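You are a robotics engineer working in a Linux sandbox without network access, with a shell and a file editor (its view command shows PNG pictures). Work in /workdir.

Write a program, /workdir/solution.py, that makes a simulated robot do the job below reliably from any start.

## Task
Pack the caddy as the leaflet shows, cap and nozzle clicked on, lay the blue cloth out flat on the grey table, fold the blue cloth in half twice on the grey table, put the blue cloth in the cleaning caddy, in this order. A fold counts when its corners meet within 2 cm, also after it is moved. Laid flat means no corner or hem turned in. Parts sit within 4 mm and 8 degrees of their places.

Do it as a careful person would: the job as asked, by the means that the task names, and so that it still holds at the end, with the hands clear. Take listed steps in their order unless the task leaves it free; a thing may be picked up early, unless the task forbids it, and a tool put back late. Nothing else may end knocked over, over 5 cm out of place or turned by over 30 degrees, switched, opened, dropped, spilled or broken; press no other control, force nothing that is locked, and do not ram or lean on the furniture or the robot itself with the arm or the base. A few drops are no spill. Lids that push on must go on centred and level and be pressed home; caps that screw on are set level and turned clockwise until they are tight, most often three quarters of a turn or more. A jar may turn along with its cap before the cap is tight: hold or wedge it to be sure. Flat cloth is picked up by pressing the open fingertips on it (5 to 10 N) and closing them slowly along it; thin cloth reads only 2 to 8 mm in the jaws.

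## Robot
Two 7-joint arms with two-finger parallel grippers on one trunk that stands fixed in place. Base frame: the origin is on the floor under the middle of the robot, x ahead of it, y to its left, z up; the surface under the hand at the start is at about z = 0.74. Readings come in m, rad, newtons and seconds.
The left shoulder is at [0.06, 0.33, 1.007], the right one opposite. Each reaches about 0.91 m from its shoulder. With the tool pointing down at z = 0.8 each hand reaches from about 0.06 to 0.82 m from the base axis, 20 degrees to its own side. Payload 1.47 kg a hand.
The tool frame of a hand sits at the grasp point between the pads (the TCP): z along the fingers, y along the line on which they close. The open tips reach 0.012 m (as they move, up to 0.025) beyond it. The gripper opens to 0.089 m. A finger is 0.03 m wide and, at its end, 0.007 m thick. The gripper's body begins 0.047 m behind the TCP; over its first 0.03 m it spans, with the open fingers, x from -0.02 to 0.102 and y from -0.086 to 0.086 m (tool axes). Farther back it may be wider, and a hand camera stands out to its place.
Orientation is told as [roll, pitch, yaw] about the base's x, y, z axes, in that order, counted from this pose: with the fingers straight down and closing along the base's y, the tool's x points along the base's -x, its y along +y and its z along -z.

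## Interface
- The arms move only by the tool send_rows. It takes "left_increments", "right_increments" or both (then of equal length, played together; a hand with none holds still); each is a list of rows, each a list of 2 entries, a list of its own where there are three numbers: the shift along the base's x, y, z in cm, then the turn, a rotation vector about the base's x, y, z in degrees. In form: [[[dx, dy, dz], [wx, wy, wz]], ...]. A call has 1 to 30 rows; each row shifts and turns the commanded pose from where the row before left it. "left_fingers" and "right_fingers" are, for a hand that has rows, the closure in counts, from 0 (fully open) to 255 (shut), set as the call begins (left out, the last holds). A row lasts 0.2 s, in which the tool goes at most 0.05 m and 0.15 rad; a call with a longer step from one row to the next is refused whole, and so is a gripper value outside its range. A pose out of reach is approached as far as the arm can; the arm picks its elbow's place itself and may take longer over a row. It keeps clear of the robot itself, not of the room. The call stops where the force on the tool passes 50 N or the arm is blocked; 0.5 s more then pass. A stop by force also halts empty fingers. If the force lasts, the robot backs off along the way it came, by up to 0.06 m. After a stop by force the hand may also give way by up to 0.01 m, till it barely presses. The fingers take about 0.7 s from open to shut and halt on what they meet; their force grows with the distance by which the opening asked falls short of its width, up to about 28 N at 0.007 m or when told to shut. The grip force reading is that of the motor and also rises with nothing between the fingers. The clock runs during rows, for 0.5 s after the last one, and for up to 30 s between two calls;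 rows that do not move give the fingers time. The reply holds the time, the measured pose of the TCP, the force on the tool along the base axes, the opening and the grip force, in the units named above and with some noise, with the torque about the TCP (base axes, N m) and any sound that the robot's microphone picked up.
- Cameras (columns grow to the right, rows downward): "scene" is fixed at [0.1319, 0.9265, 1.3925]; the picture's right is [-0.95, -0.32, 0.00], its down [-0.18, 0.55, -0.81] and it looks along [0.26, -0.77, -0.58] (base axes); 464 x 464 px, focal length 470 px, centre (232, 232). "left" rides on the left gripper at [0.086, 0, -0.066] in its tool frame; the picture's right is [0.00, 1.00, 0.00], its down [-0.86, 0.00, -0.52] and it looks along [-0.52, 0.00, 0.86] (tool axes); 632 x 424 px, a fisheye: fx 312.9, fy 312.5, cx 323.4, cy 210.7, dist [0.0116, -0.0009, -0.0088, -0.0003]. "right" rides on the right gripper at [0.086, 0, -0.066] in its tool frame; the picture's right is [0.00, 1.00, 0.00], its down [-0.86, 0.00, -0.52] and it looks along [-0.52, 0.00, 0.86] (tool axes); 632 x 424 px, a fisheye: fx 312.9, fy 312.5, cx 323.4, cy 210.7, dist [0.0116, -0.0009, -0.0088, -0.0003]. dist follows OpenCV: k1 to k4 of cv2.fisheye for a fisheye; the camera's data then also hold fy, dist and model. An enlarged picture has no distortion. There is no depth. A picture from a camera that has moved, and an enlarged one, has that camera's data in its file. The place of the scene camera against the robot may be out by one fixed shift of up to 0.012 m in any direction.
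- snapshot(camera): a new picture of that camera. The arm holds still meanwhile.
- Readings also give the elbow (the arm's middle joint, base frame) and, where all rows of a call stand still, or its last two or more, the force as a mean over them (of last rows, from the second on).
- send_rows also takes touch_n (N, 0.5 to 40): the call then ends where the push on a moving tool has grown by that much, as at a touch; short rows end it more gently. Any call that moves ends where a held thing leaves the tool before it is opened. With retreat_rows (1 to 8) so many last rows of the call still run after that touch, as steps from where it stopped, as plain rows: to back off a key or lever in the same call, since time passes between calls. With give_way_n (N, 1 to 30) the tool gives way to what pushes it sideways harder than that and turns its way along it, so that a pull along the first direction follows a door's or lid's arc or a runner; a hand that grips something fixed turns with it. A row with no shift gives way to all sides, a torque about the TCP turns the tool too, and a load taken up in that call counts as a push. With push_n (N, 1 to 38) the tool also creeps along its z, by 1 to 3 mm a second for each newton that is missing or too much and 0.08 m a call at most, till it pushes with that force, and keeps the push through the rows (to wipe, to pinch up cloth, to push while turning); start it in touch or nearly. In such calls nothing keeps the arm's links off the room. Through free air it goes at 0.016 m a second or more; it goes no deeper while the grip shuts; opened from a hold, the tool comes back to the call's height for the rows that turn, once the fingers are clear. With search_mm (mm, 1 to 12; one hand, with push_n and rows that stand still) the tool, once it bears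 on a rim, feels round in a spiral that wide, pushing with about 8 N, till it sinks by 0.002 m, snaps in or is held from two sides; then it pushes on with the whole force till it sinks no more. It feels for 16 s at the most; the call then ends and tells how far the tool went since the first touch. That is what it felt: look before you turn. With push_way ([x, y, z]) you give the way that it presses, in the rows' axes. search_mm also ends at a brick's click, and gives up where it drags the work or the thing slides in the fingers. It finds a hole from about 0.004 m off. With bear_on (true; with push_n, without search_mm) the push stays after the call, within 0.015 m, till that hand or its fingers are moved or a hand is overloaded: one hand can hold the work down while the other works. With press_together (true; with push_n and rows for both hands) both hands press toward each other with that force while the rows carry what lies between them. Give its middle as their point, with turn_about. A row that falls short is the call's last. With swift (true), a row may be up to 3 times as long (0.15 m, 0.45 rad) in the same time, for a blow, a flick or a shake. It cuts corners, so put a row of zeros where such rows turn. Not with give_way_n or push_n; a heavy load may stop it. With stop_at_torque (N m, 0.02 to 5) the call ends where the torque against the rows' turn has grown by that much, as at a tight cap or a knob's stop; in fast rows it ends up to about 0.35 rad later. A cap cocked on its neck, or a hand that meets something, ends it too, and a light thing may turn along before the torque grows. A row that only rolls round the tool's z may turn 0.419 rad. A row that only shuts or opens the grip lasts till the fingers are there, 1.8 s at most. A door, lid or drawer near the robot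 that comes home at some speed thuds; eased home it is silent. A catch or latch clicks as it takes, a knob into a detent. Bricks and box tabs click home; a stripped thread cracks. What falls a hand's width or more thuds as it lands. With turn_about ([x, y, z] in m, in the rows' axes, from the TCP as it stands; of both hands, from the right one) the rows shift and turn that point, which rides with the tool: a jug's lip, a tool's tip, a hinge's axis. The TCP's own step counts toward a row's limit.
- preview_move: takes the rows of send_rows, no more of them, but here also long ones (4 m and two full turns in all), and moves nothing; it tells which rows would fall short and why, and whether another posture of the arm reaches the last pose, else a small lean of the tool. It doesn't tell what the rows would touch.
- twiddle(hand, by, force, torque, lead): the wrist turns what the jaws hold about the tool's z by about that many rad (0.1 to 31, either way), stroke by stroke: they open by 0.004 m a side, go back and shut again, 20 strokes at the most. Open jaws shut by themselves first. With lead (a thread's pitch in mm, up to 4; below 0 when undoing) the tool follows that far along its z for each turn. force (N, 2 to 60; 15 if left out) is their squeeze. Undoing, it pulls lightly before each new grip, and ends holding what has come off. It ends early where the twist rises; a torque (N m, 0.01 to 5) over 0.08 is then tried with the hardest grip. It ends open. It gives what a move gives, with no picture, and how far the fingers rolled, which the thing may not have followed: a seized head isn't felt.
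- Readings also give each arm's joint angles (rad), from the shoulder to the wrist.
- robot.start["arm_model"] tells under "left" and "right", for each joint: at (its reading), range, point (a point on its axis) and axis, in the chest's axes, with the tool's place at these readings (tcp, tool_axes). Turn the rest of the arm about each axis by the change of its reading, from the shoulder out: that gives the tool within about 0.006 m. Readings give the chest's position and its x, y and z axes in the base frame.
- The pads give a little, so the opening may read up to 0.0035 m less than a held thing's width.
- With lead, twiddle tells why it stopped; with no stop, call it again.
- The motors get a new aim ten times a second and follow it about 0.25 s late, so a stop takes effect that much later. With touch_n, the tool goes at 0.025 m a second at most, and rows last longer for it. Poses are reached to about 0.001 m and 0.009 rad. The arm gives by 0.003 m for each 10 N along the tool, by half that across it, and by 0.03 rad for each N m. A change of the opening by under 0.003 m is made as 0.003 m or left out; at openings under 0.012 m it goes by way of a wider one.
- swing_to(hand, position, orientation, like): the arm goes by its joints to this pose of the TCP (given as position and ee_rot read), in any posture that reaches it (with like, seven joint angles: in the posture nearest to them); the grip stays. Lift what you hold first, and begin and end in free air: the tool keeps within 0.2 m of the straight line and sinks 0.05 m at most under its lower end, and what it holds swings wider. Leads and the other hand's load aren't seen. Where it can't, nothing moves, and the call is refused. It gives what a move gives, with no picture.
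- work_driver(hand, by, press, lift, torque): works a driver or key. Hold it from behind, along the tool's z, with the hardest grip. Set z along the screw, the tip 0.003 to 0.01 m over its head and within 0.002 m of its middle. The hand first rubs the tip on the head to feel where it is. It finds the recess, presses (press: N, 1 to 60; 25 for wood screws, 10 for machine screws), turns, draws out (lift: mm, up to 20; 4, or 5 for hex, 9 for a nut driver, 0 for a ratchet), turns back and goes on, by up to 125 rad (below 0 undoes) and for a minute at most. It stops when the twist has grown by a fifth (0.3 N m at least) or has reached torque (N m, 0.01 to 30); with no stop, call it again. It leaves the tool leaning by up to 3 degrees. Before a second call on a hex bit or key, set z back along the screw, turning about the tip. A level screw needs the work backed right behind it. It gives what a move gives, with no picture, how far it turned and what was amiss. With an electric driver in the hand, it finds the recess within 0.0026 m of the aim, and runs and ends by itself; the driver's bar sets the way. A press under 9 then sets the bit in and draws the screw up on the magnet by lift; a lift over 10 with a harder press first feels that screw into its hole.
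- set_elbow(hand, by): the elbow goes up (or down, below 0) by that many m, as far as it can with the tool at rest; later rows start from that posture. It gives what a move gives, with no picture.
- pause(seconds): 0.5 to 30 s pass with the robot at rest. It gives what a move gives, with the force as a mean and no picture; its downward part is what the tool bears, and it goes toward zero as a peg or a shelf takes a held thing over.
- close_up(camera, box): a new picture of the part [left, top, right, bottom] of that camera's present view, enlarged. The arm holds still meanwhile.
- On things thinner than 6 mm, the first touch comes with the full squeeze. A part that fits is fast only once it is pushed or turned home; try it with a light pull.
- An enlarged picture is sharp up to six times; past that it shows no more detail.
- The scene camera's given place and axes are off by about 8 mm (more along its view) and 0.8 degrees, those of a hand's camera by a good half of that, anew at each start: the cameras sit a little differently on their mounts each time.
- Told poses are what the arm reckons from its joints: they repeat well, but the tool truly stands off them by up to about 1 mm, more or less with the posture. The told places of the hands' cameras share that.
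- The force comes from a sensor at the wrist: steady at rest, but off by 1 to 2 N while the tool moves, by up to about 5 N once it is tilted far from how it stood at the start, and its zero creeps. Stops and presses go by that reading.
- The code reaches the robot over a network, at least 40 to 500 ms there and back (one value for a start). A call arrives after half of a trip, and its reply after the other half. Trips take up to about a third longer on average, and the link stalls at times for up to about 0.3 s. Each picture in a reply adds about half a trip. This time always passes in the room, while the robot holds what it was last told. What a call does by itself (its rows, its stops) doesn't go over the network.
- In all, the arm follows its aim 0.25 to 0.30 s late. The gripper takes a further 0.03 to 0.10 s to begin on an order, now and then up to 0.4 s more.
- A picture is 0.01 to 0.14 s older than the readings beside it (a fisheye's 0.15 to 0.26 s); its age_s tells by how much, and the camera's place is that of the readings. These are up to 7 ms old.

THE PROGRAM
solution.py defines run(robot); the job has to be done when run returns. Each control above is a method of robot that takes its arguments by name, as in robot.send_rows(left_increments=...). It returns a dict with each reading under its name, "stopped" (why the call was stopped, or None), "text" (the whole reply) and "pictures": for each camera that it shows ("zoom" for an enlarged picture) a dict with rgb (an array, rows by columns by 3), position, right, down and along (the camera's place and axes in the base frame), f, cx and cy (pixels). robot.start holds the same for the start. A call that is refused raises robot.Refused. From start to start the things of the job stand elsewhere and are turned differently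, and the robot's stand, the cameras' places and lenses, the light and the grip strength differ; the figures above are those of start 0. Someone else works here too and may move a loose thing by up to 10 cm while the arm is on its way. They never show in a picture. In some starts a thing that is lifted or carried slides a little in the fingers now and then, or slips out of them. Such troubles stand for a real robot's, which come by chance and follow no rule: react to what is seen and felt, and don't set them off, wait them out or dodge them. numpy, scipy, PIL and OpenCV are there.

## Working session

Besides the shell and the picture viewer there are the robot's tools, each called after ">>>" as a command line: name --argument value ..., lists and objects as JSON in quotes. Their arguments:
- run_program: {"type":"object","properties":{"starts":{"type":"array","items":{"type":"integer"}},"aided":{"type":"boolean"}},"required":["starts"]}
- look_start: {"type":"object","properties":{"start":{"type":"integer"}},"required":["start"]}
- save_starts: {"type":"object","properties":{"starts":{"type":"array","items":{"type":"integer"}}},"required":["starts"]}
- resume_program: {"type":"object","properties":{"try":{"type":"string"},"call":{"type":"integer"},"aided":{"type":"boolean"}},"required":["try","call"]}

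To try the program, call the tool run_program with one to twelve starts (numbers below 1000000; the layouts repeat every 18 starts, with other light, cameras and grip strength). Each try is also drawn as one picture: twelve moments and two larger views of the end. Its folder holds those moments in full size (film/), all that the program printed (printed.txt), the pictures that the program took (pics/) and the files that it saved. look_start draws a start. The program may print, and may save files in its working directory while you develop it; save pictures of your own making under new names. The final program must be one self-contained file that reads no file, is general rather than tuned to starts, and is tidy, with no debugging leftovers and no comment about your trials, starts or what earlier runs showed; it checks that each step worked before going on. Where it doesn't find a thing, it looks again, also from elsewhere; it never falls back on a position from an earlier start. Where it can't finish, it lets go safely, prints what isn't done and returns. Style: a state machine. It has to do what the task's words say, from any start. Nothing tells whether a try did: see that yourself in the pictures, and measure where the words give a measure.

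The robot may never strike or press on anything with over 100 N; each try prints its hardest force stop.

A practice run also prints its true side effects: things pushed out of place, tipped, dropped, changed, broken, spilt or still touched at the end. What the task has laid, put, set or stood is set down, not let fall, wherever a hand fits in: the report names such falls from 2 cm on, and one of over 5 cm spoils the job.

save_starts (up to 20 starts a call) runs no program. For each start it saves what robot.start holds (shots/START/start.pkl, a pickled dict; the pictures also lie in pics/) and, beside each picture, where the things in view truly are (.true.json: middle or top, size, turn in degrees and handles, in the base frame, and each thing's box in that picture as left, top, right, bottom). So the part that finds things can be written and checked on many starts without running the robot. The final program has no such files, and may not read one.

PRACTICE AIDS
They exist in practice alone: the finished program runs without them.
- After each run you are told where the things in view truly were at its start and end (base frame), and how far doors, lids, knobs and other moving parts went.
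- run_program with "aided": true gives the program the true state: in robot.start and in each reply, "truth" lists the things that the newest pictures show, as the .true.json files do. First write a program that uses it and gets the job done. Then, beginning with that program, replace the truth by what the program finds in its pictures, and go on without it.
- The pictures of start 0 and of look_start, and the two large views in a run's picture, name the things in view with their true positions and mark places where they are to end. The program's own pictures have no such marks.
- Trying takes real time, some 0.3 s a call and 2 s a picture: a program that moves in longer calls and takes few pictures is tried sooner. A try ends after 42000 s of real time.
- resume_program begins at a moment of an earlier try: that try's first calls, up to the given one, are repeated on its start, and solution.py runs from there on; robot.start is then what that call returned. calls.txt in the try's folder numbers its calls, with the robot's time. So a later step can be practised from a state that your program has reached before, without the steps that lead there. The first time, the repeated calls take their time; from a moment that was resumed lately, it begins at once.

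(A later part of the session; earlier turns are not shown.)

```bash
cd /workdir && cat src/h_fold.py
```

```text
# ---------------------------------------------------------------- folding the cloth

STEPS = ("pack the caddy", "lay the cloth out flat", "fold the cloth once", "fold the cloth twice",
         "put the cloth in the caddy")


class Folder(Packer):
    """The states that lay the cloth flat, fold it twice and put it in the caddy."""

    def __init__(self, robot):
        super().__init__(robot)
        self.hem = self.quad = self.flap = self.open_side = self.overhanging = None
        self.pinches, self.lower_corners, self.misleading = {}, {}, []
        self.cloth_centre, self.skew, self.steps_done = np.array([0.44, 0.0, TABLE]), 0.0, 0

    def after_packing(self):
        self.steps_done = 1
        if self.room.cloth.any():
            self.cloth_centre = GRID[self.room.cloth].mean(0)
        return self.find_corners

    def holds_cloth(self, hands):
        return all(0.0008 < self.body.gap(hand) < 0.016 for hand in hands)

    def planner(self):
        return ClothPlanner(self.body, self.room)

    def outline(self, hand, point, radius):
        return Outline(self.cameras.look(hand, point + radius * SPOKES, 0.0))

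    def note_cloth(self, outline):
        """Takes the cloth's place from an outline, and tells whether that is where it was expected."""
        before = self.cloth_centre
        if outline.area > 0.005:
            self.cloth_centre = at_height(outline.points.mean(0), TABLE)
            self.room.cloth = paint(np.zeros(GRID.shape[:2], np.float32), outline.points, 1) > 0
        return outline.area > 0.005 and np.linalg.norm(self.cloth_centre - before) < 0.06

    def look_at_folded(self, radius):
        """Notes the cloth's four sides as seen from straight above, and gives its outline; the other hand meanwhile
        looks where the caddy is."""
        for _ in range(3):
            x, y, _ = self.cloth_centre
            caddy = self.room.slabs[CADDY].centre
            self.travel({"left": overhead(max(x, 0.32), y, 0.99 + radius, 20),
                         "right": overhead(caddy[0], min(caddy[1], y - 0.33))}, gaps=BOTH_OPEN)
            outline = self.outline("left", self.cloth_centre, radius)
            if outline.seen.mean() < 0.9:
                outline = Outline(self.cameras.look("left"))
            if self.note_cloth(outline):
                break
        self.see_slab(CADDY, self.cameras.look("right"))
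        self.quad = outline.quad
        return outline

    def hover(self, poses, gap=FULL_GAP):
        """Takes the hands over those poses; if the arms get in each other's way, the farther hand goes first."""
        goals = {hand: (at_height(p, 0.86), R) for hand, (p, R) in poses.items()}
        return (self.travel(goals, gaps=dict.fromkeys(goals, gap))
                or all(self.travel({hand: goals[hand]}) for hand in sorted(goals, key=lambda hand: -goals[hand][0][0])))

    def see_pinch(self, hand, pinch, within):
        return self.outline(hand, pinch.point, within + 0.045).pinch_near(pinch, within)

    def still_there(self, hand, corner):
        """Whether a close look shows a corner of the folded cloth where it was."""
        points = self.outline(hand, corner.point, 0.07).points
        return np.linalg.norm(points[(points @ corner.outward).argmax()] - corner.point) < 0.025

    def trust(self, pinch):
        """A place's score, less for each time that a try near it came to nothing."""
        return pinch.score - 0.5 * sum(np.linalg.norm(pinch.point - point) < 0.015 for point in self.misleading)

    def find_corners(self):
        """Looks at the crumpled cloth from both sides, and picks two places on one hem to lift it by."""
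        self.attempt("find two corners of the cloth", 12)
        x, y, _ = self.cloth_centre
        x = max(min(x, GRID[self.room.cloth, 0].min(initial=1) + 0.12), 0.34)
        self.room.cloth_top, self.steps_done = TABLE + 0.075, 1
        self.travel({hand: overhead(x, y + 0.15 * side, 1.14, 22) for hand, side in SIDE.items()}, gaps=BOTH_OPEN)
        wide = {hand: self.cameras.look(hand) for hand in HANDS}
        self.see_slab(CADDY, wide["right"])
        self.see_slab(BOARD, wide["left"])
        whole = max((Outline(view) for view in wide.values()), key=lambda outline: outline.area)
        if not self.note_cloth(whole):
            return self.find_corners if whole.area > 0.005 else self.find_cloth
        planner = self.planner()
        cramped = planner.flat_place(1)[1] < 0.006
        if cramped and BOARD in self.room.slabs and not self.attempts["make room for the cloth"]:
            return self.widen_gap
        outlines = {hand: Outline(self.cameras.look(hand, whole.points[::10], 0.02)) for hand in HANDS}
        return self.choose_hem(planner, outlines)

    def whole_hems(self, outlines):
        """Pairs of corners, with how likely each is the two ends of a hem that runs counter-clockwise (1)
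        or clockwise (-1) from the right hand's to the left hand's."""
        outline = outlines["left"]
        for left, right, way in product(*(outlines[hand].corners[:5] for hand in HANDS), (1, -1)):
            start, apart = outline.index_of(right.point), np.linalg.norm(left.point - right.point)
            length = way * (outline.index_of(left.point) - start) % len(outline.points)
            if 250 < length < 400 and 0.15 < apart < CLOTH_SIDE + 0.02 and left.point[1] > right.point[1] - 0.08:
                pinches = {"left": left.pinch(left.edges[int(way < 0)]),
                           "right": right.pinch(right.edges[int(way > 0)])}
                trusts, straight = [self.trust(pinch) for pinch in pinches.values()], apart > max(0.32, length / 1100)
                wheeled = abs(unit(left.point - right.point)[0])
                merit = (min(trusts) + 0.3 * sum(trusts) + (0.6 - 0.6 * wheeled if straight else -0.3 - 0.6 * (way < 0))
                         - 50 * max(outline.hollow(start, way * length) - 0.012, 0) - 0.02 * max(length - 365, 0))
                yield merit, way, pinches, 0.135

    def part_hems(self, outlines):
        """Corners, each with a place some way along a hem that leads off from it, and how likely that hem is free."""
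        for (hand, outline), way in product(outlines.items(), (1, -1)):
            spin = -SIDE[hand] * way
            for corner, length in product(outline.corners[:3], range(150, 300, 10)):
                start = outline.index_of(corner.point)
                held, short = corner.pinch(corner.edges[int(spin > 0)]), outline.hem_at(start + spin * length, spin)
                if short and (held.point - short.point)[1] * SIDE[hand] > -0.05:
                    merit = (self.trust(held) + self.trust(short) + length / 400 + 0.3 - 0.4 * (way < 0)
                             - 40 * max(outline.hollow(start, spin * length) - 0.005, 0))
                    yield 0.2 * merit, way, {hand: held, other(hand): short}, max(0.0004 * length, 0.08)

    def choose_hem(self, planner, outlines):
        """Takes the likeliest hem that the hands can get at and lift, and finds where it is to be laid. The cloth is
        first drawn clear where the good ones lie too close to something, or moved by one hand where there is none."""
        places, crowded, single = {}, None, None
        hems = sorted([*self.whole_hems(outlines), *self.part_hems(outlines)], key=lambda hem: -hem[0])
        for merit, way, pinches, half in hems[:80]:
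            if crowded and merit < 0.9:
                break
            short_hands = tuple(hand for hand in HANDS if not pinches[hand].at_corner)
            if way not in places:
                places[way], _ = planner.flat_place(way)
            self.hem, self.pinches = replace(places[way], half=half, short_hands=short_hands), pinches
            poses, _ = holding_poses(pinches)
            routes = {hand: [pinches[hand].pose()] + route for hand, route in hoisting(poses, self.hem).items()}
            if hands_apart(poses) > 0.025 and planner.ease([routes], 0.04, 0.11)[0] > 0.02:
                return self.take_hem
            free = [hand for hand in HANDS if planner.ease([{hand: routes[hand][:1]}], 0.04)[0] > 0.02]
            if free:
                hand = max(free, key=lambda hand: self.trust(pinches[hand]))
                single = single or (self.hem, {hand: pinches[hand]})
                if len(free) == 1 and merit > 0.33 and self.attempts["draw the cloth clear"] < 3:
                    crowded = crowded or (self.hem, {hand: pinches[hand]})
        if single is None:
            return self.find_corners
        self.hem, self.pinches = crowded or single
        return self.draw_clear if crowded else self.take_one_place

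    def draw_clear(self):
        """Presses the fingertips on the place that is free, and draws the cloth towards that hand's side."""
        self.attempt("draw the cloth clear", 3)
        (hand, pinch), = self.pinches.items()
        p, R = pinch.pose(0.02, -0.008)
        towards = unit(SIDE[hand] * self.hem.line + 2 * (self.hem.middle - self.cloth_centre))
        shifts = np.linspace(0, 0.085, 18)[:, None] * towards
        way = shifts[max(self.planner().free_run(p, R, shifts) - 1, 0)]
        if self.hover({hand: (p, R)}, 0.02) and self.see_pinch(hand, pinch, 0.025):
            self.go({hand: [(p + z * UP, R) for z in (0.06, 0.03, 0.008)]}, 0.02)
            self.go({hand: [(p, R)] * 3}, push_n=5)
            self.shift([hand], [way], 0.008, push_n=5)
            self.shift([hand], [0.02 * UP, 0.08 * UP], 0.02)
            self.cloth_centre = self.cloth_centre + way / 2
        return self.find_corners

    def find_cloth(self):
        x, y = LOOKOUTS[self.attempt("find the cloth", 6) % len(LOOKOUTS)]
        self.note_cloth(Outline(self.look_down_on(x, y)))
        return self.find_corners

    def widen_gap(self):
        """Pushes the end of the board that is in the cloth's way a little aside."""
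        self.attempt("make room for the cloth", 1)
        board = self.room.slabs[BOARD]
        side = np.sign(board.own(self.room.slabs[CADDY].centre)[0])
        self.push_board(side, {along: 5 * board.place([0, along, 0])[1] for along in (-0.11, -0.08, 0.08, 0.11)}, 0.06)
        return self.find_corners

    def pinch_hem(self, pinches):
        """Pinches those places after a close look, and tells whether all are then held; if not, none is."""
        todo = {hand: pinch for hand, pinch in pinches.items() if not self.holds_cloth([hand])}
        for gap, outside, within in ((0.04, 0.005, 0.025), (0.05, 0.01, 0.04)):
            if not self.hover({hand: pinch.pose() for hand, pinch in todo.items()}, gap):
                break
            seen = {hand: self.see_pinch(hand, pinch, within) for hand, pinch in todo.items()}
            if None in seen.values():
                self.misleading += [todo[hand].point for hand in todo if seen[hand] is None]
                break
            poses = {hand: pinch.pose(gap, outside) for hand, pinch in seen.items()}
            self.go({hand: [(p + z * UP, R) for z in (0.06, 0.03, 0.008)] for hand, (p, R) in poses.items()}, 0.02)
            self.go({hand: [pose] * 3 for hand, pose in poses.items()}, push_n=7)
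            self.shift(seen, [0.0005 * UP] * 2, gap=0)
            todo = {hand: seen[hand] for hand in seen if not self.holds_cloth([hand])}
            if not todo:
                return True
            self.shift(todo, [0.02 * UP, 0.06 * UP], 0.02)
        self.misleading += [pinch.point for pinch in todo.values()]
        for hand in set(pinches) - set(todo):
            self.body.move(hand, at_height(self.body.at(hand), 0.803), step=0.02)
            self.let_cloth_go([hand], pinches[hand].out)
        return False

    def let_cloth_go(self, hands, out):
        """Opens while moving outward, so that the pinched pleat unrolls."""
        self.shift(hands, [0.05 * out, 0.05 * out + 0.03 * UP], 0.025, 0.05)

    def take_hem(self):
        poses, first = holding_poses(self.pinches)
        if first is not None:
            if not self.pinch_hem({first: self.pinches[first]}):
                return self.find_corners
            self.shift([first], [poses[first][0] - self.pinches[first].pose()[0]], 0.02)
        return self.hang_cloth if self.pinch_hem(self.pinches) else self.find_corners

    def take_one_place(self):
        self.park(other(*self.pinches))
        return self.trail_cloth if self.pinch_hem(self.pinches) else self.find_corners

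    def trail_cloth(self):
        """Draws a cloth that only one hand holds across the middle of the free table, to be taken up anew."""
        self.attempt("move the cloth to the middle of the table", 4)
        for hand in [hand for hand in HANDS if self.holds_cloth([hand])][:1]:
            route = [replace(self.hem, half=half).poses(0, z)[hand] for half, z in TRAILING]
            self.shift([hand], [0.04 * UP])
            self.park(other(hand))
            self.body.follow({hand: self.body.rows_along(hand, self.body.way_round(hand, *route[0]), 0.035)})
            self.go({hand: route}, 0.03)
            self.let_cloth_go([hand], self.hem.out)
            self.cloth_centre, self.misleading = self.hem.middle, []
        return self.find_corners

    def hang_cloth(self):
        """Lifts the cloth till it hangs free, and stretches the hem between the hands; one that is held short of
        a corner is to be laid that much less to that side."""
        tries = self.attempt("lay the cloth flat", 7)
        self.go(hoisting({hand: self.body.pose(hand) for hand in HANDS}, self.hem))
        if self.holds_cloth(HANDS) and self.hem.short_hands != HANDS:
            self.go(replace(self.hem, half=0.175).routes(LAYING[:1]), touch_n=2)
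        if not self.holds_cloth(HANDS):
            return self.trail_cloth
        self.hem.half = np.linalg.norm(self.body.at("left") - self.body.at("right")) / 2 - 0.002
        aside = sum(SIDE[hand] for hand in self.hem.short_hands) * (self.hem.half - Hem.half)
        self.hem.middle = self.hem.middle + aside * self.hem.line
        return self.brush_out if tries > 2 and tries % 2 else self.draw_out

    def brush_out(self):
        """Drags the lower hem over the table on its other face, which opens a corner that stays turned under."""
        self.go(self.hem.routes(BRUSHING[:1] * 4), 0.035)
        self.go(self.hem.routes(BRUSHING[1:] + LAYING[:1] * 4), 0.03)
        return self.draw_out

    def draw_out(self):
        """Draws the hanging cloth out over the table, and lets its hem go."""
        self.go(self.hem.routes(LAYING), 0.035)
        self.let_cloth_go(HANDS, self.hem.out)
        self.cloth_centre, self.misleading = self.hem.middle, []
        return self.check_flat

    def check_flat(self):
        self.look_at_folded(0.24)
        if self.quad is None or not self.quad.is_flat(0.009 + 0.0015 * self.attempts["lay the cloth flat"]):
            return self.find_corners
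        self.room.cloth_top, self.steps_done = TABLE + 0.03, 2
        return self.first_fold

    def first_fold(self):
< truncated lines 268-298 >
...urn self.lay_half

    def put_cloth_down(self):
        """Lets a cloth that one hand has lost down on the table, to be laid out anew."""
        self.go({hand: [(at_height(self.body.at(hand), 0.815), None)] for hand in HANDS}, 0.03)
        self.let_cloth_go(HANDS, self.hem.out)
        self.cloth_centre = self.hem.middle
        return self.find_corners

    def close_first_fold(self):
        """Brings the held corners down on the lower ones, sharing the cloth's skew out along and across. At the far end
        the lower layer is always left standing out a little, so that the second fold can get under it."""
        along = max(self.skew / 3, 0.0035)
        across = np.clip(min(self.skew - along, self.skew / 2), -0.001, 0.007)
        targets = [self.lower_corners[hand] + (0.001 + side * across) * self.hem.out
                   + (along - side * INSET) * self.hem.line for hand, side in SIDE.items()]
        line = unit(at_height(targets[0] - targets[1], 0))
        self.hem = Hem(np.mean(targets, axis=0), line, np.cross(UP, line), self.hem.half)
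        self.go(self.hem.routes([(-0.057, 0.825), (-0.045, 0.81)]), 0.02)
        self.let_cloth_go(HANDS, self.hem.out)
        self.cloth_centre, self.open_side = self.hem.middle - CLOTH_SIDE / 4 * self.hem.out, self.hem.out
        return self.check_first_fold

    def check_first_fold(self):
        self.look_at_folded(0.22)
        if self.quad is None or not self.quad.measures(CLOTH_SIDE + 0.004, CLOTH_SIDE / 2, 0.022):
            return self.unfold if self.quad else self.find_corners
        self.steps_done, self.open_side = 3, self.quad.normal(self.open_side)
        return self.second_fold

    def pinch_end(self, corner, end, beyond, level, force):
        """Pinches an end of the folded cloth with the hands side by side, and tells whether both hold it. The outer
        fingers come down that far beyond its hem, at that level, and plough it up against the inner ones."""
        gap, lean = 0.048, turn(np.radians(4) * np.cross(UP, end))
        across = np.cross(end, UP) * np.sign(np.cross(end, UP) @ self.open_side)
        tips = {hand: (at_height(place + beyond * end, level), lean @ tool_axes(azimuth_of(camera)))
                for hand, (place, camera) in side_by_side(corner.point, end, across).items()}
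        poses = {hand: (by_tip(tip, R, gap, end), R) for hand, (tip, R) in tips.items()}
        self.hover({hand: (p + (0.02 if hand == "right" else 0.1) * R[:, 0], R) for hand, (p, R) in poses.items()})
        if not self.still_there("right", corner):
            return False
        sinking = {hand: [(p + z * UP, R) for z in (0.07, 0.012, 0.003)] for hand, (p, R) in poses.items()}
        self.go(sinking, 0.025, gap)
        if not all(self.body.is_at(hand, p + 0.003 * UP, R, 0.006) for hand, (p, R) in poses.items()):
            self.shift(HANDS, [0.08 * UP])
            return False
        self.go({hand: [(p - 0.001 * UP, R)] * 3 for hand, (p, R) in poses.items()}, push_n=force)
        for share in (2 / 3, 1 / 3):
            self.shift(HANDS, [-gap / 6 * end], gap=share * gap, push_n=force)
        self.shift(HANDS, [-0.005 * end + 0.001 * UP] * 2, gap=0)
        return self.holds_cloth(HANDS) or self.let_end_go(end)

    def let_end_go(self, end):
        """Lifts the end a little and draws it out straight while the fingers open."""
        self.shift(HANDS, [0.01 * end + 0.03 * UP], 0.015)
        self.let_cloth_go(HANDS, end)

    def second_fold(self):
        """Takes both layers at the far end, from the table up. A pleat that is too thin has only the upper layer, and
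        one that is too thick has the lower hem jammed under the pad, from where it would slip."""
        tries, end = self.attempt("fold the cloth again", 9), self.quad.normal(np.cross(UP, self.open_side))
        self.flap = corner, end = self.quad.corner(self.open_side + 2 * end), end
        if not self.pinch_end(corner, end, 0.005, TABLE + 0.0003, 5):
            return self.check_first_fold
        if tries % 3 and not all(thin < self.body.gap(hand) < thick for hand, (thin, thick) in DOUBLE_PLEAT.items()):
            self.let_end_go(end)
            return self.check_first_fold
        return self.close_second_fold

    def close_second_fold(self):
        """Turns the end over, looks whether the strip has slid meanwhile, and wipes the held hems on to the near ones.
        The flap draws in sideways as it unrolls, so it is carried a little towards the open side."""
        corner, end = self.flap
        across, target = np.cross(end, UP), self.quad.corner(self.open_side - 2 * end)
        goal = target.point + 0.045 * end + ((self.body.at("right") - corner.point) @ across + 0.004) * across
        way = at_height(goal - self.body.at("right"), 0)
        arc = ((0.02, 0.02), (0.2, 0.09), (0.5, 0.12), (0.8, 0.075))
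        self.shift(HANDS, [share * way + z * UP for share, z in arc], 0.025)
        seen = self.outline("right", target.point, 0.08).square_corner(target, 0.03) or target
        way = at_height(goal + (seen.point - target.point) @ end * end, 0.781) - self.body.at("right")
        self.shift(HANDS, [way + 0.012 * end + 0.015 * UP, way], 0.02)
        self.shift(HANDS, [-0.065 * end, -0.07 * end + 0.03 * UP], 0.02, 0.03)
        poses = {hand: self.body.pose(hand) for hand in HANDS}
        self.go({hand: [(p + 0.06 * R[:, 0] + 0.07 * UP, R)] for hand, (p, R) in poses.items()})
        self.cloth_centre = target.point + CLOTH_SIDE / 4 * (end - across)
        return self.check_second_fold

    def check_second_fold(self):
        outline, side = self.look_at_folded(0.15), CLOTH_SIDE / 2 + 0.003
        if self.quad is None or not self.quad.measures(side, side, 0.025) or outline.has_ear():
            return self.unfold if self.quad else self.find_corners
        self.steps_done, self.open_side = 4, self.quad.normal(self.open_side)
        return self.push_to_edge

    def unfold(self):
        """Takes a badly folded cloth by its top layer alone, so that it falls open as it is lifted."""
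        self.attempt("unfold the cloth", 3)
        self.steps_done, end = 1, self.quad.normal(np.cross(self.open_side, UP))
        if not self.pinch_end(self.quad.corner(self.open_side + 2 * end), end, -0.012, TABLE + 0.007, 3):
            return self.check_second_fold
        hem, _ = self.planner().flat_place(-1)
        self.hem = replace(hem, middle=hem.middle + [0, TAKE_APART / 2 - Hem.half, 0], half=TAKE_APART / 2,
                           short_hands=HANDS)
        return self.hang_cloth

    def open_corner(self):
        """The corner of the twice folded cloth at which its own four corners lie."""
        return self.quad.corner(self.open_side + np.cross(self.open_side, UP))

    def push_to_edge(self):
        """The right hand's lower pad waits below the table's edge, and the left hand's open fingers push the folded
        cloth by its far side till its open corner stands out over that pad."""
        self.attempt("bring the cloth to the table's edge", 6)
        corner, forward = self.open_corner().point, self.quad.normal(np.cross(self.open_side, UP))
        back = np.mean([self.quad.corner(side * self.open_side - forward).point for side in (1, -1)], axis=0)
        touch = at_height(back - 0.011 * forward, TABLE + tip_length(FULL_GAP) + 0.0015)
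        R = tool_axes(azimuth_of(-forward))

        def short_of_edge(point, x=NEAR_EDGE - OVERHANG):
            return max((x - point[0]) / forward[0], 0) * forward

        def waiting(y, z=TABLE - 0.0195):
            return under_edge(NEAR_EDGE - 0.006, y + 0.011, z)

        beside = (corner + short_of_edge(corner))[1] - 0.04
        if not self.travel({"left": (at_height(touch - 0.016 * forward, 0.86), R), "right": waiting(beside, 0.82)},
                           gaps={"left": FULL_GAP, "right": 0.08}):
            return self.check_second_fold
        if not self.still_there("left", self.quad.corner(self.open_side - forward)):
            return self.check_second_fold
        sinking = [under_edge(NEAR_EDGE - 0.009, beside, TABLE + z) for z in (0.015, -0.005)] + [waiting(beside)] * 2
        self.go({"left": [(touch - 0.016 * forward + z * UP, R) for z in (0.02, 0.002, 0, 0)], "right": sinking}, 0.02)
        push = short_of_edge(corner, NEAR_EDGE + 0.005)
        for _ in range(4):
            touch, corner = touch + push, corner + push
            step = 0.012 if push[0] < -0.03 else 0.005
            self.go({"right": [waiting((corner + short_of_edge(corner))[1])], "left": [(touch, R)]}, step)
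            self.cloth_centre = corner + CLOTH_SIDE / 4 * (-forward - self.open_side)
            corner = self.see_overhang(corner)
            if corner is None:
                break
            push = short_of_edge(corner)
            if push[0] > -0.005:
                self.overhanging = corner
                return self.take_folded
        return self.leave_edge

    def see_overhang(self, expected):
        """The open corner as the right hand sees it from the side: how near the layers reach, and how far to the right.
        Narrow streaks and separate patches don't count, since the table's rim and the floor may look blue too."""
        view = self.cameras.look("right", expected, 0.05)
        _, patches, stats, _ = cv2.connectedComponentsWithStats(np.uint8(view.coloured("blue")))
        disc = cv2.getStructuringElement(cv2.MORPH_ELLIPSE, (int(0.005 / view.grain(expected)) | 1,) * 2)
        largest = 1 + np.argmax(np.r_[stats[1:, cv2.CC_STAT_AREA], 0])
        blue = cv2.morphologyEx(np.uint8(patches == largest), cv2.MORPH_OPEN, disc)
        points = view.on_level(np.argwhere(blue)[:, ::-1], CLOTH_LEVEL)
        points = points[np.linalg.norm(points - expected, axis=1) < 0.05]
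        if len(points) < 100:
            return None
        x = points[:, 0].min()
        return np.array([x, points[points[:, 0] < x + 0.015, 1].min(), CLOTH_LEVEL])

    def leave_edge(self):
        """Takes the hands up from the table's edge and apart, to look at the folded cloth anew."""
        left, right = (self.body.at(hand) for hand in HANDS)
        self.go({"left": [(left + [0.004, 0, 0.004], None), (at_height(left, 0.87), None),
                          (at_height(left + [0, 0.1, 0], 0.95), None)],
                 "right": [(right + [-0.004, 0, 0.004], None), (at_height(right - [0.004, 0, 0], 0.87), None),
                           (at_height(right + [0.1, -0.08, 0], 0.95), tool_axes(-np.pi / 2))]}, 0.025)
        return self.check_second_fold

    def take_folded(self):
        """Raises the pad under the open corner, slides it in while the left hand holds against, and takes the four
        layers by their faces; then lifts a little and looks whether one of them has stayed behind."""
        tries, corner = self.attempt("pick up the folded cloth", 4), self.overhanging
        y, inside = corner[1] + 0.011, (NEAR_EDGE + 0.007, corner[1] + 0.011, TABLE + 0.005, 38)
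        rising = [(NEAR_EDGE - 0.006, y, TABLE + z, lean) for z, lean in ((-0.019, 30), (-0.004, 33), (0.004, 38))]
        self.go({"right": [under_edge(*station) for station in rising + [inside]]}, 0.005)
        if not self.body.is_at("right", *under_edge(*inside), 0.004):
            return self.leave_edge
        for gap in (0.055, 0.035, 0.018, 0.0):
            self.go({"right": [under_edge(*inside, max(gap, 0.006))]}, gap=gap)
        self.shift(["left"], [[0.012, 0, 0], [0.012, 0, 0.1]], 0.025)
        p, R = self.body.pose("right")
        self.go({"right": [(p + [0.004, 0, 0.02], R), (p + [0.035, 0.012, 0.07], R)]}, 0.015)
        patch = corner + box_points((0.015, 0.035), (0.012, 0.04), (0, 0), 0.003)
        view = self.cameras.look("right", corner, 0.06)
        left_behind = tries <= 2 and np.nanmean(view.sample(view.coloured("blue"), patch)) > 0.4
        if self.holds_cloth(["right"]) and not left_behind:
            return self.hoist_folded
        self.go({"right": [(p + [0.012, 0, 0.02], R), (p + [0.008, 0, 0.003], R)]}, 0.015)
        self.shift(["right"], [np.zeros(3), [-0.03, 0, 0.012], [-0.04, 0, 0.08]], 0.015, 0.04)
        return self.leave_edge

    def hoist_folded(self):
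        """Lifts the cloth till it hangs by that corner."""
        p, R = self.body.pose("right")
        self.travel({"left": overhead(*LOOKOUTS[0])})
        hanging = p + [0.085, 0, 0.23]
        self.go({"right": [(p + [0.035, 0, 0.06], R), (hanging, tool_axes(-np.pi / 2)),
                           (at_height(hanging, STOWING[0][1]), None)]}, 0.03)
        return self.stow_folded

    def stow_folded(self):
        """Carries the cloth to the caddy, looks whether that is still in its place, and draws it into the tray."""
        self.attempt("find the caddy's tray", 6)
        (route, way), before = self.planner().stowing(), self.room.slabs[CADDY].place(CADDY.outline)
        self.body.follow({"right": self.body.rows_along("right", self.body.way_round("right", *route[0]), 0.035)})
        self.body.still(["right"], 2)
        if not self.holds_cloth(["right"]):
            return self.find_corners
        view = self.cameras.look("right")
        self.confirm_slab(CADDY, view, view.coloured("blue")) or self.see_slab(CADDY, view)
        if np.abs(self.room.slabs[CADDY].place(CADDY.outline) - before).max() > 0.012:
            return self.stow_folded
        self.go({"right": route}, 0.025)
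        if not self.body.is_at("right", *route[-1], 0.015):
            raise GiveUp("the hand doesn't get down into the caddy's tray")
        self.shift(["right"], [0.012 * way + 0.004 * UP, 0.03 * way + 0.03 * UP, 0.03 * way + 0.08 * UP], 0.015, 0.035)
        return self.check_stowed

    def check_stowed(self):
        """Looks whether the cloth lies within the tray and still has its folded size."""
        caddy = self.room.slabs[CADDY]
        tray = caddy.place(CADDY.pockets[0].mean(0))
        self.travel({"right": overhead(*tray[:2], 1.1, 20)}, gaps={"right": FULL_GAP})
        outline = Outline(self.cameras.look("right", tray + 0.17 * SPOKES, 0.0), HOLE_FLOOR + 0.008)
        own = caddy.own(outline.points[::10])
        beyond = np.abs(own - CADDY.pockets[0].mean(0)) - np.ptp(CADDY.pockets[0], axis=0) / 2
        if outline.area < 0.7 * (CLOTH_SIDE / 2) ** 2 or beyond[:, :2].max() > 0.015:
            raise GiveUp("the cloth doesn't lie within the caddy's tray")
        self.steps_done = 5
        return self.finish

    def finish(self):
        for hand in HANDS:
            with suppress(GiveUp):
                self.park(hand)

    def let_everything_go(self):
        """Lowers what the hands hold till it rests on something, opens them and takes them clear."""
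        for hand in (hand for hand in HANDS if 0.0008 < self.body.gap(hand) < 0.055 and self.body.grips(hand)):
            self.body.move(hand, at_height(self.body.at(hand), LOW), step=0.01, touch_n=3)
            self.let_go(hand, FULL_GAP)
        self.finish()
```

```bash
cd /workdir && cat src/e_plan.py
```

```text
# ---------------------------------------------------------------- how to carry a part

STAND_OFF = 0.065
ENTRY = {SPRAY: 0.024, BRUSH: 0.024, BLOWER: 0.024, CAP: 0.024, NOZZLE: 0.01}
BASES = {CAP: (SPRAY, 0.083), NOZZLE: (BLOWER, 0.085)}


class Grip:
    """A way to hold a part: the angle of its top from the back of the hand towards the camera (degrees), the height
    on the part that lies between the pads, how far behind the tips and towards the camera that is (mm), and a cost."""

    def __init__(self, slant, height, depth, shift=0.0, cost=0.0):
        self.slant, self.cost = np.radians(slant), cost
        self.height, self.depth, self.shift = height / 1000, depth / 1000, shift / 1000

    def width(self, part):
        """The part's greatest width between the pads."""
        beyond = np.linspace(0, part.length, 50) - self.height
        behind = self.depth + beyond * np.cos(self.slant)
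        between = (np.abs(self.shift + beyond * np.sin(self.slant)) < 0.015) & (behind > 0) & (behind < 0.038)
        return 2 * max(part.radius_at(self.height + by) for by in beyond[between])

    def poses(self, placed):
        """Tool poses all round the part that hold it so, with the jaws closing nearly level."""
        axis = placed.axis
        first = unit(np.cross(axis, UP if abs(axis[2]) < 0.95 else heading(0)))
        turns = np.arange(24)[:, None] * np.pi / 12
        y = np.cos(turns) * first + np.sin(turns) * np.cross(axis, first)
        x = np.sin(self.slant) * axis + np.cos(self.slant) * np.cross(axis, y)
        R = np.dstack([x, y, np.cross(x, y)])
        R = R[(np.abs(y[:, 2]) < 0.3) & (R[:, 2, 2] < 0.2) & (x[:, 2] > -0.8)]
        return placed.at(self.height) - R @ [self.shift, 0, tip_length(self.width(placed.part)) - self.depth], R


GRIPS = {
    SPRAY: [Grip(0, 66, 11), Grip(40, 60, 15), Grip(70, 52, 11), Grip(90, 50, 15), Grip(-90, 50, 15)],
    BLOWER: [Grip(0, 50, 12), Grip(40, 50, 15), Grip(65, 50, 16), Grip(82.6, 50, 18), Grip(-82.6, 50, 18)],
    BRUSH: [Grip(38, 54, 12), Grip(50, 58, 14), Grip(65, 58, 14), Grip(72, 60, 4.5, cost=0.5), Grip(88, 60, 8.5),
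            Grip(-88, 60, 8.5)],
    CAP: [Grip(0, 19, 11), Grip(35, 20, 7, cost=0.2), Grip(75, 19, 8.5), Grip(90, 17, 12), Grip(-90, 15, 12),
          Grip(160, 12, 9, -5), Grip(-110, 14, 7, -3), Grip(180, 13, 13), Grip(90, 28, 12, cost=0.4),
          Grip(90, 2, 12, cost=0.4), Grip(-90, 28, 12, cost=0.4), Grip(-90, 2, 12, cost=0.4)],
    NOZZLE: [Grip(-45, 13, 4.6, -10.4), Grip(100, 12, 6.5), Grip(-100, 12, 6.5), Grip(0, 12, 8),
             Grip(100, 0, 8.5, cost=0.3), Grip(-100, 0, 8.5, cost=0.3), Grip(-60, 11, 5.9, -11.6, 0.2),
             Grip(100, 32, 3.2, cost=0.6), Grip(-100, 32, 3.2, cost=0.6), Grip(150, 9, 4.6, -10.4, 0.6)]}


@dataclass
class Hold:
    """A hand at a part: its pose, its joints, how wide it can open there, and what speaks against it."""
    p: np.ndarray
    R: np.ndarray
    q: np.ndarray
    opening: float
    cost: float


@dataclass
class Transfer:
    """One trip of a part: to its seat, or to a free spot where the other hand or another grip takes over."""
    hand: str
    grip: Grip
    pick: Hold
    place: Hold
    target: Placed
    final: bool
    cost: float


def seat_of(part, room):
    """Where the part belongs."""
    if part in BASES:
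        base, height = room.parts[BASES[part][0]], BASES[part][1]
        return Placed(part, base.at(height + part.length / 2), base.axis)
    hole = room.slabs[CADDY].place([*HOLES[part][:2], 0])
    return Placed(part, at_height(hole, HOLE_FLOOR + part.length / 2), UP)


def stand_off(p, R, rise=0.0):
    return p - STAND_OFF * R[..., 2] + rise * UP


class Planner:
    """Finds the cheapest chain of one or two trips that brings a part to its seat."""

    def __init__(self, body, room, part, failed=()):
        self.body, self.part, self.failed = body, part, failed
        self.heights = room.heights((part,), max(0.74, room.parts[part].centre[0] + 0.07))
        self.obstacles = Obstacles(self.heights)
        self.at_seat = Obstacles(room.heights(but=(part, BASES[part][0]))) if part in BASES else self.obstacles
        self.seat = seat_of(part, room)
        self.seats = {(hand, grip): self.holds(hand, grip, [self.seat], self.at_seat, ENTRY[part])[0]
                      for hand, grip in product(HANDS, GRIPS[part])}

    def holds(self, hand, grip, places, obstacles, rise=0.0):
        """For each place of the part, the ways in which that hand can hold it there."""
        poses = [grip.poses(placed) for placed in places]
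        owner = np.repeat(np.arange(len(places)), [len(p) for p, _ in poses])
        p, R = (np.concatenate(column) for column in zip(*poses))
        arm, width, found = self.body.arms[hand], grip.width(self.part), [[] for _ in places]
        (fingers, rest), (wide, wide_rest) = (hand_shape(width, width + extra) for extra in (0.009, 0.02))
        wrists, opposite = p - 0.25 * R[..., 2], self.body.arms[other(hand)].shoulder
        keep = ((np.linalg.norm(wrists - arm.shoulder, axis=1) < 0.73) & (np.hypot(*(wrists - opposite).T[:2]) > 0.25)
                & ((wrists[:, 0] > 0.17) | (np.abs(wrists[:, 1]) > 0.5)))
        p, R, owner = p[keep], R[keep], owner[keep]
        short = np.maximum(-obstacles.clearance(p, R, fingers, 0.0025), 0) / np.maximum(-R[:, 2, 2], 0.01)
        p = p - (short + 0.001 * (short > 0))[:, None] * R[..., 2]
        keep = (short < 0.55 * grip.depth - 0.001) & (obstacles.clearance(p, R, rest, 0.008) > 0.004)
        p, R, owner, short = p[keep], R[keep], owner[keep], short[keep]
        q, back = arm.postures(p, R), stand_off(p, R, rise)
        slack = np.minimum(arm.slack(q), arm.slack(arm.postures(back, R)))
        height = np.minimum(obstacles.arm_clearance(arm, q), obstacles.clearance(p, R, wide_rest, 0.02) + 0.01)
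        roomy = (obstacles.clearance(p, R, wide, 0.008) > -0.0005) & (obstacles.clearance(p, R, wide_rest, 0.008) > 0)
        cost = (3 * np.clip(0.3 - slack, 0, 1) + 15 * np.clip(0.04 - height, 0, 0.04) + 0.5 * ~roomy
                + 0.2 * np.arccos(np.clip(-R[:, 2, 2], -1, 1)) + 1.5 * np.abs(R[:, 2, 1])
                + 2.5 * np.clip(0.45 - q[:, 5], 0, 0.4) + 2 * short / grip.depth)
        for other_hand, place, turned in self.failed:
            alike = (np.linalg.norm(p - place, axis=1) < 0.03) & ((R * turned).sum((1, 2)) > 2.8)
            cost += 2.5 * alike * (other_hand == hand)
        for i in np.flatnonzero((slack > 0.03) & (obstacles.arm_clearance(arm, q) > 0)):
            found[owner[i]].append(Hold(p[i], R[i], q[i], width + (0.02 if roomy[i] else 0.009), cost[i]))
        return found

    def trip(self, hand, grip, picks, places, target, extra=0.0):
        now = self.body.joints(hand)
        trips = [Transfer(hand, grip, pick, place, target, target is self.seat, extra + grip.cost + pick.cost
                          + place.cost + 0.04 * (np.abs(pick.q - now).sum() + np.abs(pick.q - place.q).sum()))
                 for pick, place in product(picks, places)]
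        return min(trips, key=lambda trip: trip.cost, default=None)

    def free_spots(self):
        """A few well spread places on the bare table between the arms, with a cost for being hemmed in."""
        x, y = GRID[..., 0], GRID[..., 1]
        room = CELL * cv2.distanceTransform(np.uint8((self.heights < TABLE + 0.002) & (x > NEAR_EDGE)), cv2.DIST_L2, 5)
        merit = np.minimum(room, 0.1) - 0.15 * np.abs(y) - 0.2 * np.clip(x - 0.5, 0, 1)
        merit[(room < self.part.length / 2 + 0.015) | (x < NEAR_EDGE + 0.065) | (np.abs(y) > 0.3)] = -1
        spots = []
        while merit.max() > -1 and len(spots) < 10:
            cell = np.unravel_index(merit.argmax(), merit.shape)
            spots.append((GRID[cell], 6 * max(0.0, 0.09 - room[cell])))
            merit[np.linalg.norm(GRID - GRID[cell], axis=-1) < 0.06] = -1
        return spots

    def stopovers(self):
        """Ways to leave the part on the table, each with the cost of getting it from there to its seat."""
        tilts = [tilt for tilt in self.part.tilts if tilt < 3 and (tilt > 1 or self.part.radius > 0.013)]
        axes = [np.cos(tilt) * UP + np.sin(tilt) * heading(azimuth)
                for tilt in tilts for azimuth in (np.arange(12) * np.pi / 6 if tilt else (0.0,))]
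        pairs = list(product(self.free_spots(), axes))
        places = [Placed(self.part, spot + self.part.rise(axis) * UP, axis) for (spot, _), axis in pairs]
        costs = np.full(len(places), np.inf)
        for (hand, grip), seats in self.seats.items():
            for i, picks in enumerate(self.holds(hand, grip, places, self.obstacles) if seats and places else ()):
                best = [min(holds, key=lambda hold: hold.cost) for holds in (picks, seats) if holds]
                if picks:
                    onward = grip.cost + best[0].cost + best[1].cost + 0.04 * np.abs(best[0].q - best[1].q).sum()
                    costs[i] = min(costs[i], 0.6 + onward + pairs[i][0][1])
        return [(placed, cost) for placed, cost in zip(places, costs) if cost < np.inf]

    def plan(self, placed, patience):
        """The next trip for the part; the less patience is left, the more a stopover counts against it."""
        picks = {key: self.holds(*key, [placed], self.obstacles)[0] for key in self.seats}
        trips = [self.trip(*key, picks[key], self.seats[key], self.seat) for key in self.seats]
        if min((trip.cost for trip in trips if trip), default=np.inf) > 1.0:
            stopovers = self.stopovers()
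            for key in (key for key in self.seats if picks[key] and stopovers):
                holds = self.holds(*key, [target for target, _ in stopovers], self.obstacles)
                trips += [self.trip(*key, picks[key], places, target, cost + 2.0 * (1 - patience))
                          for places, (target, cost) in zip(holds, stopovers)]
        return min((trip for trip in trips if trip), key=lambda trip: trip.cost, default=None)

    def onward(self, trip, to_seat):
        """A new end for a trip whose part is in the hand already."""
        ends = [(self.seat, 0.0 if to_seat else 9.0, self.seats[trip.hand, trip.grip])]
        stopovers = self.stopovers()
        if stopovers:
            holds = self.holds(trip.hand, trip.grip, [target for target, _ in stopovers], self.obstacles)
            ends += [(*stopover, places) for stopover, places in zip(stopovers, holds)]
        here = replace(trip.pick, q=self.body.joints(trip.hand))
        trips = [self.trip(trip.hand, trip.grip, [here], places, target, cost) for target, cost, places in ends]
        return min((trip for trip in trips if trip), key=lambda trip: trip.cost, default=None)
```

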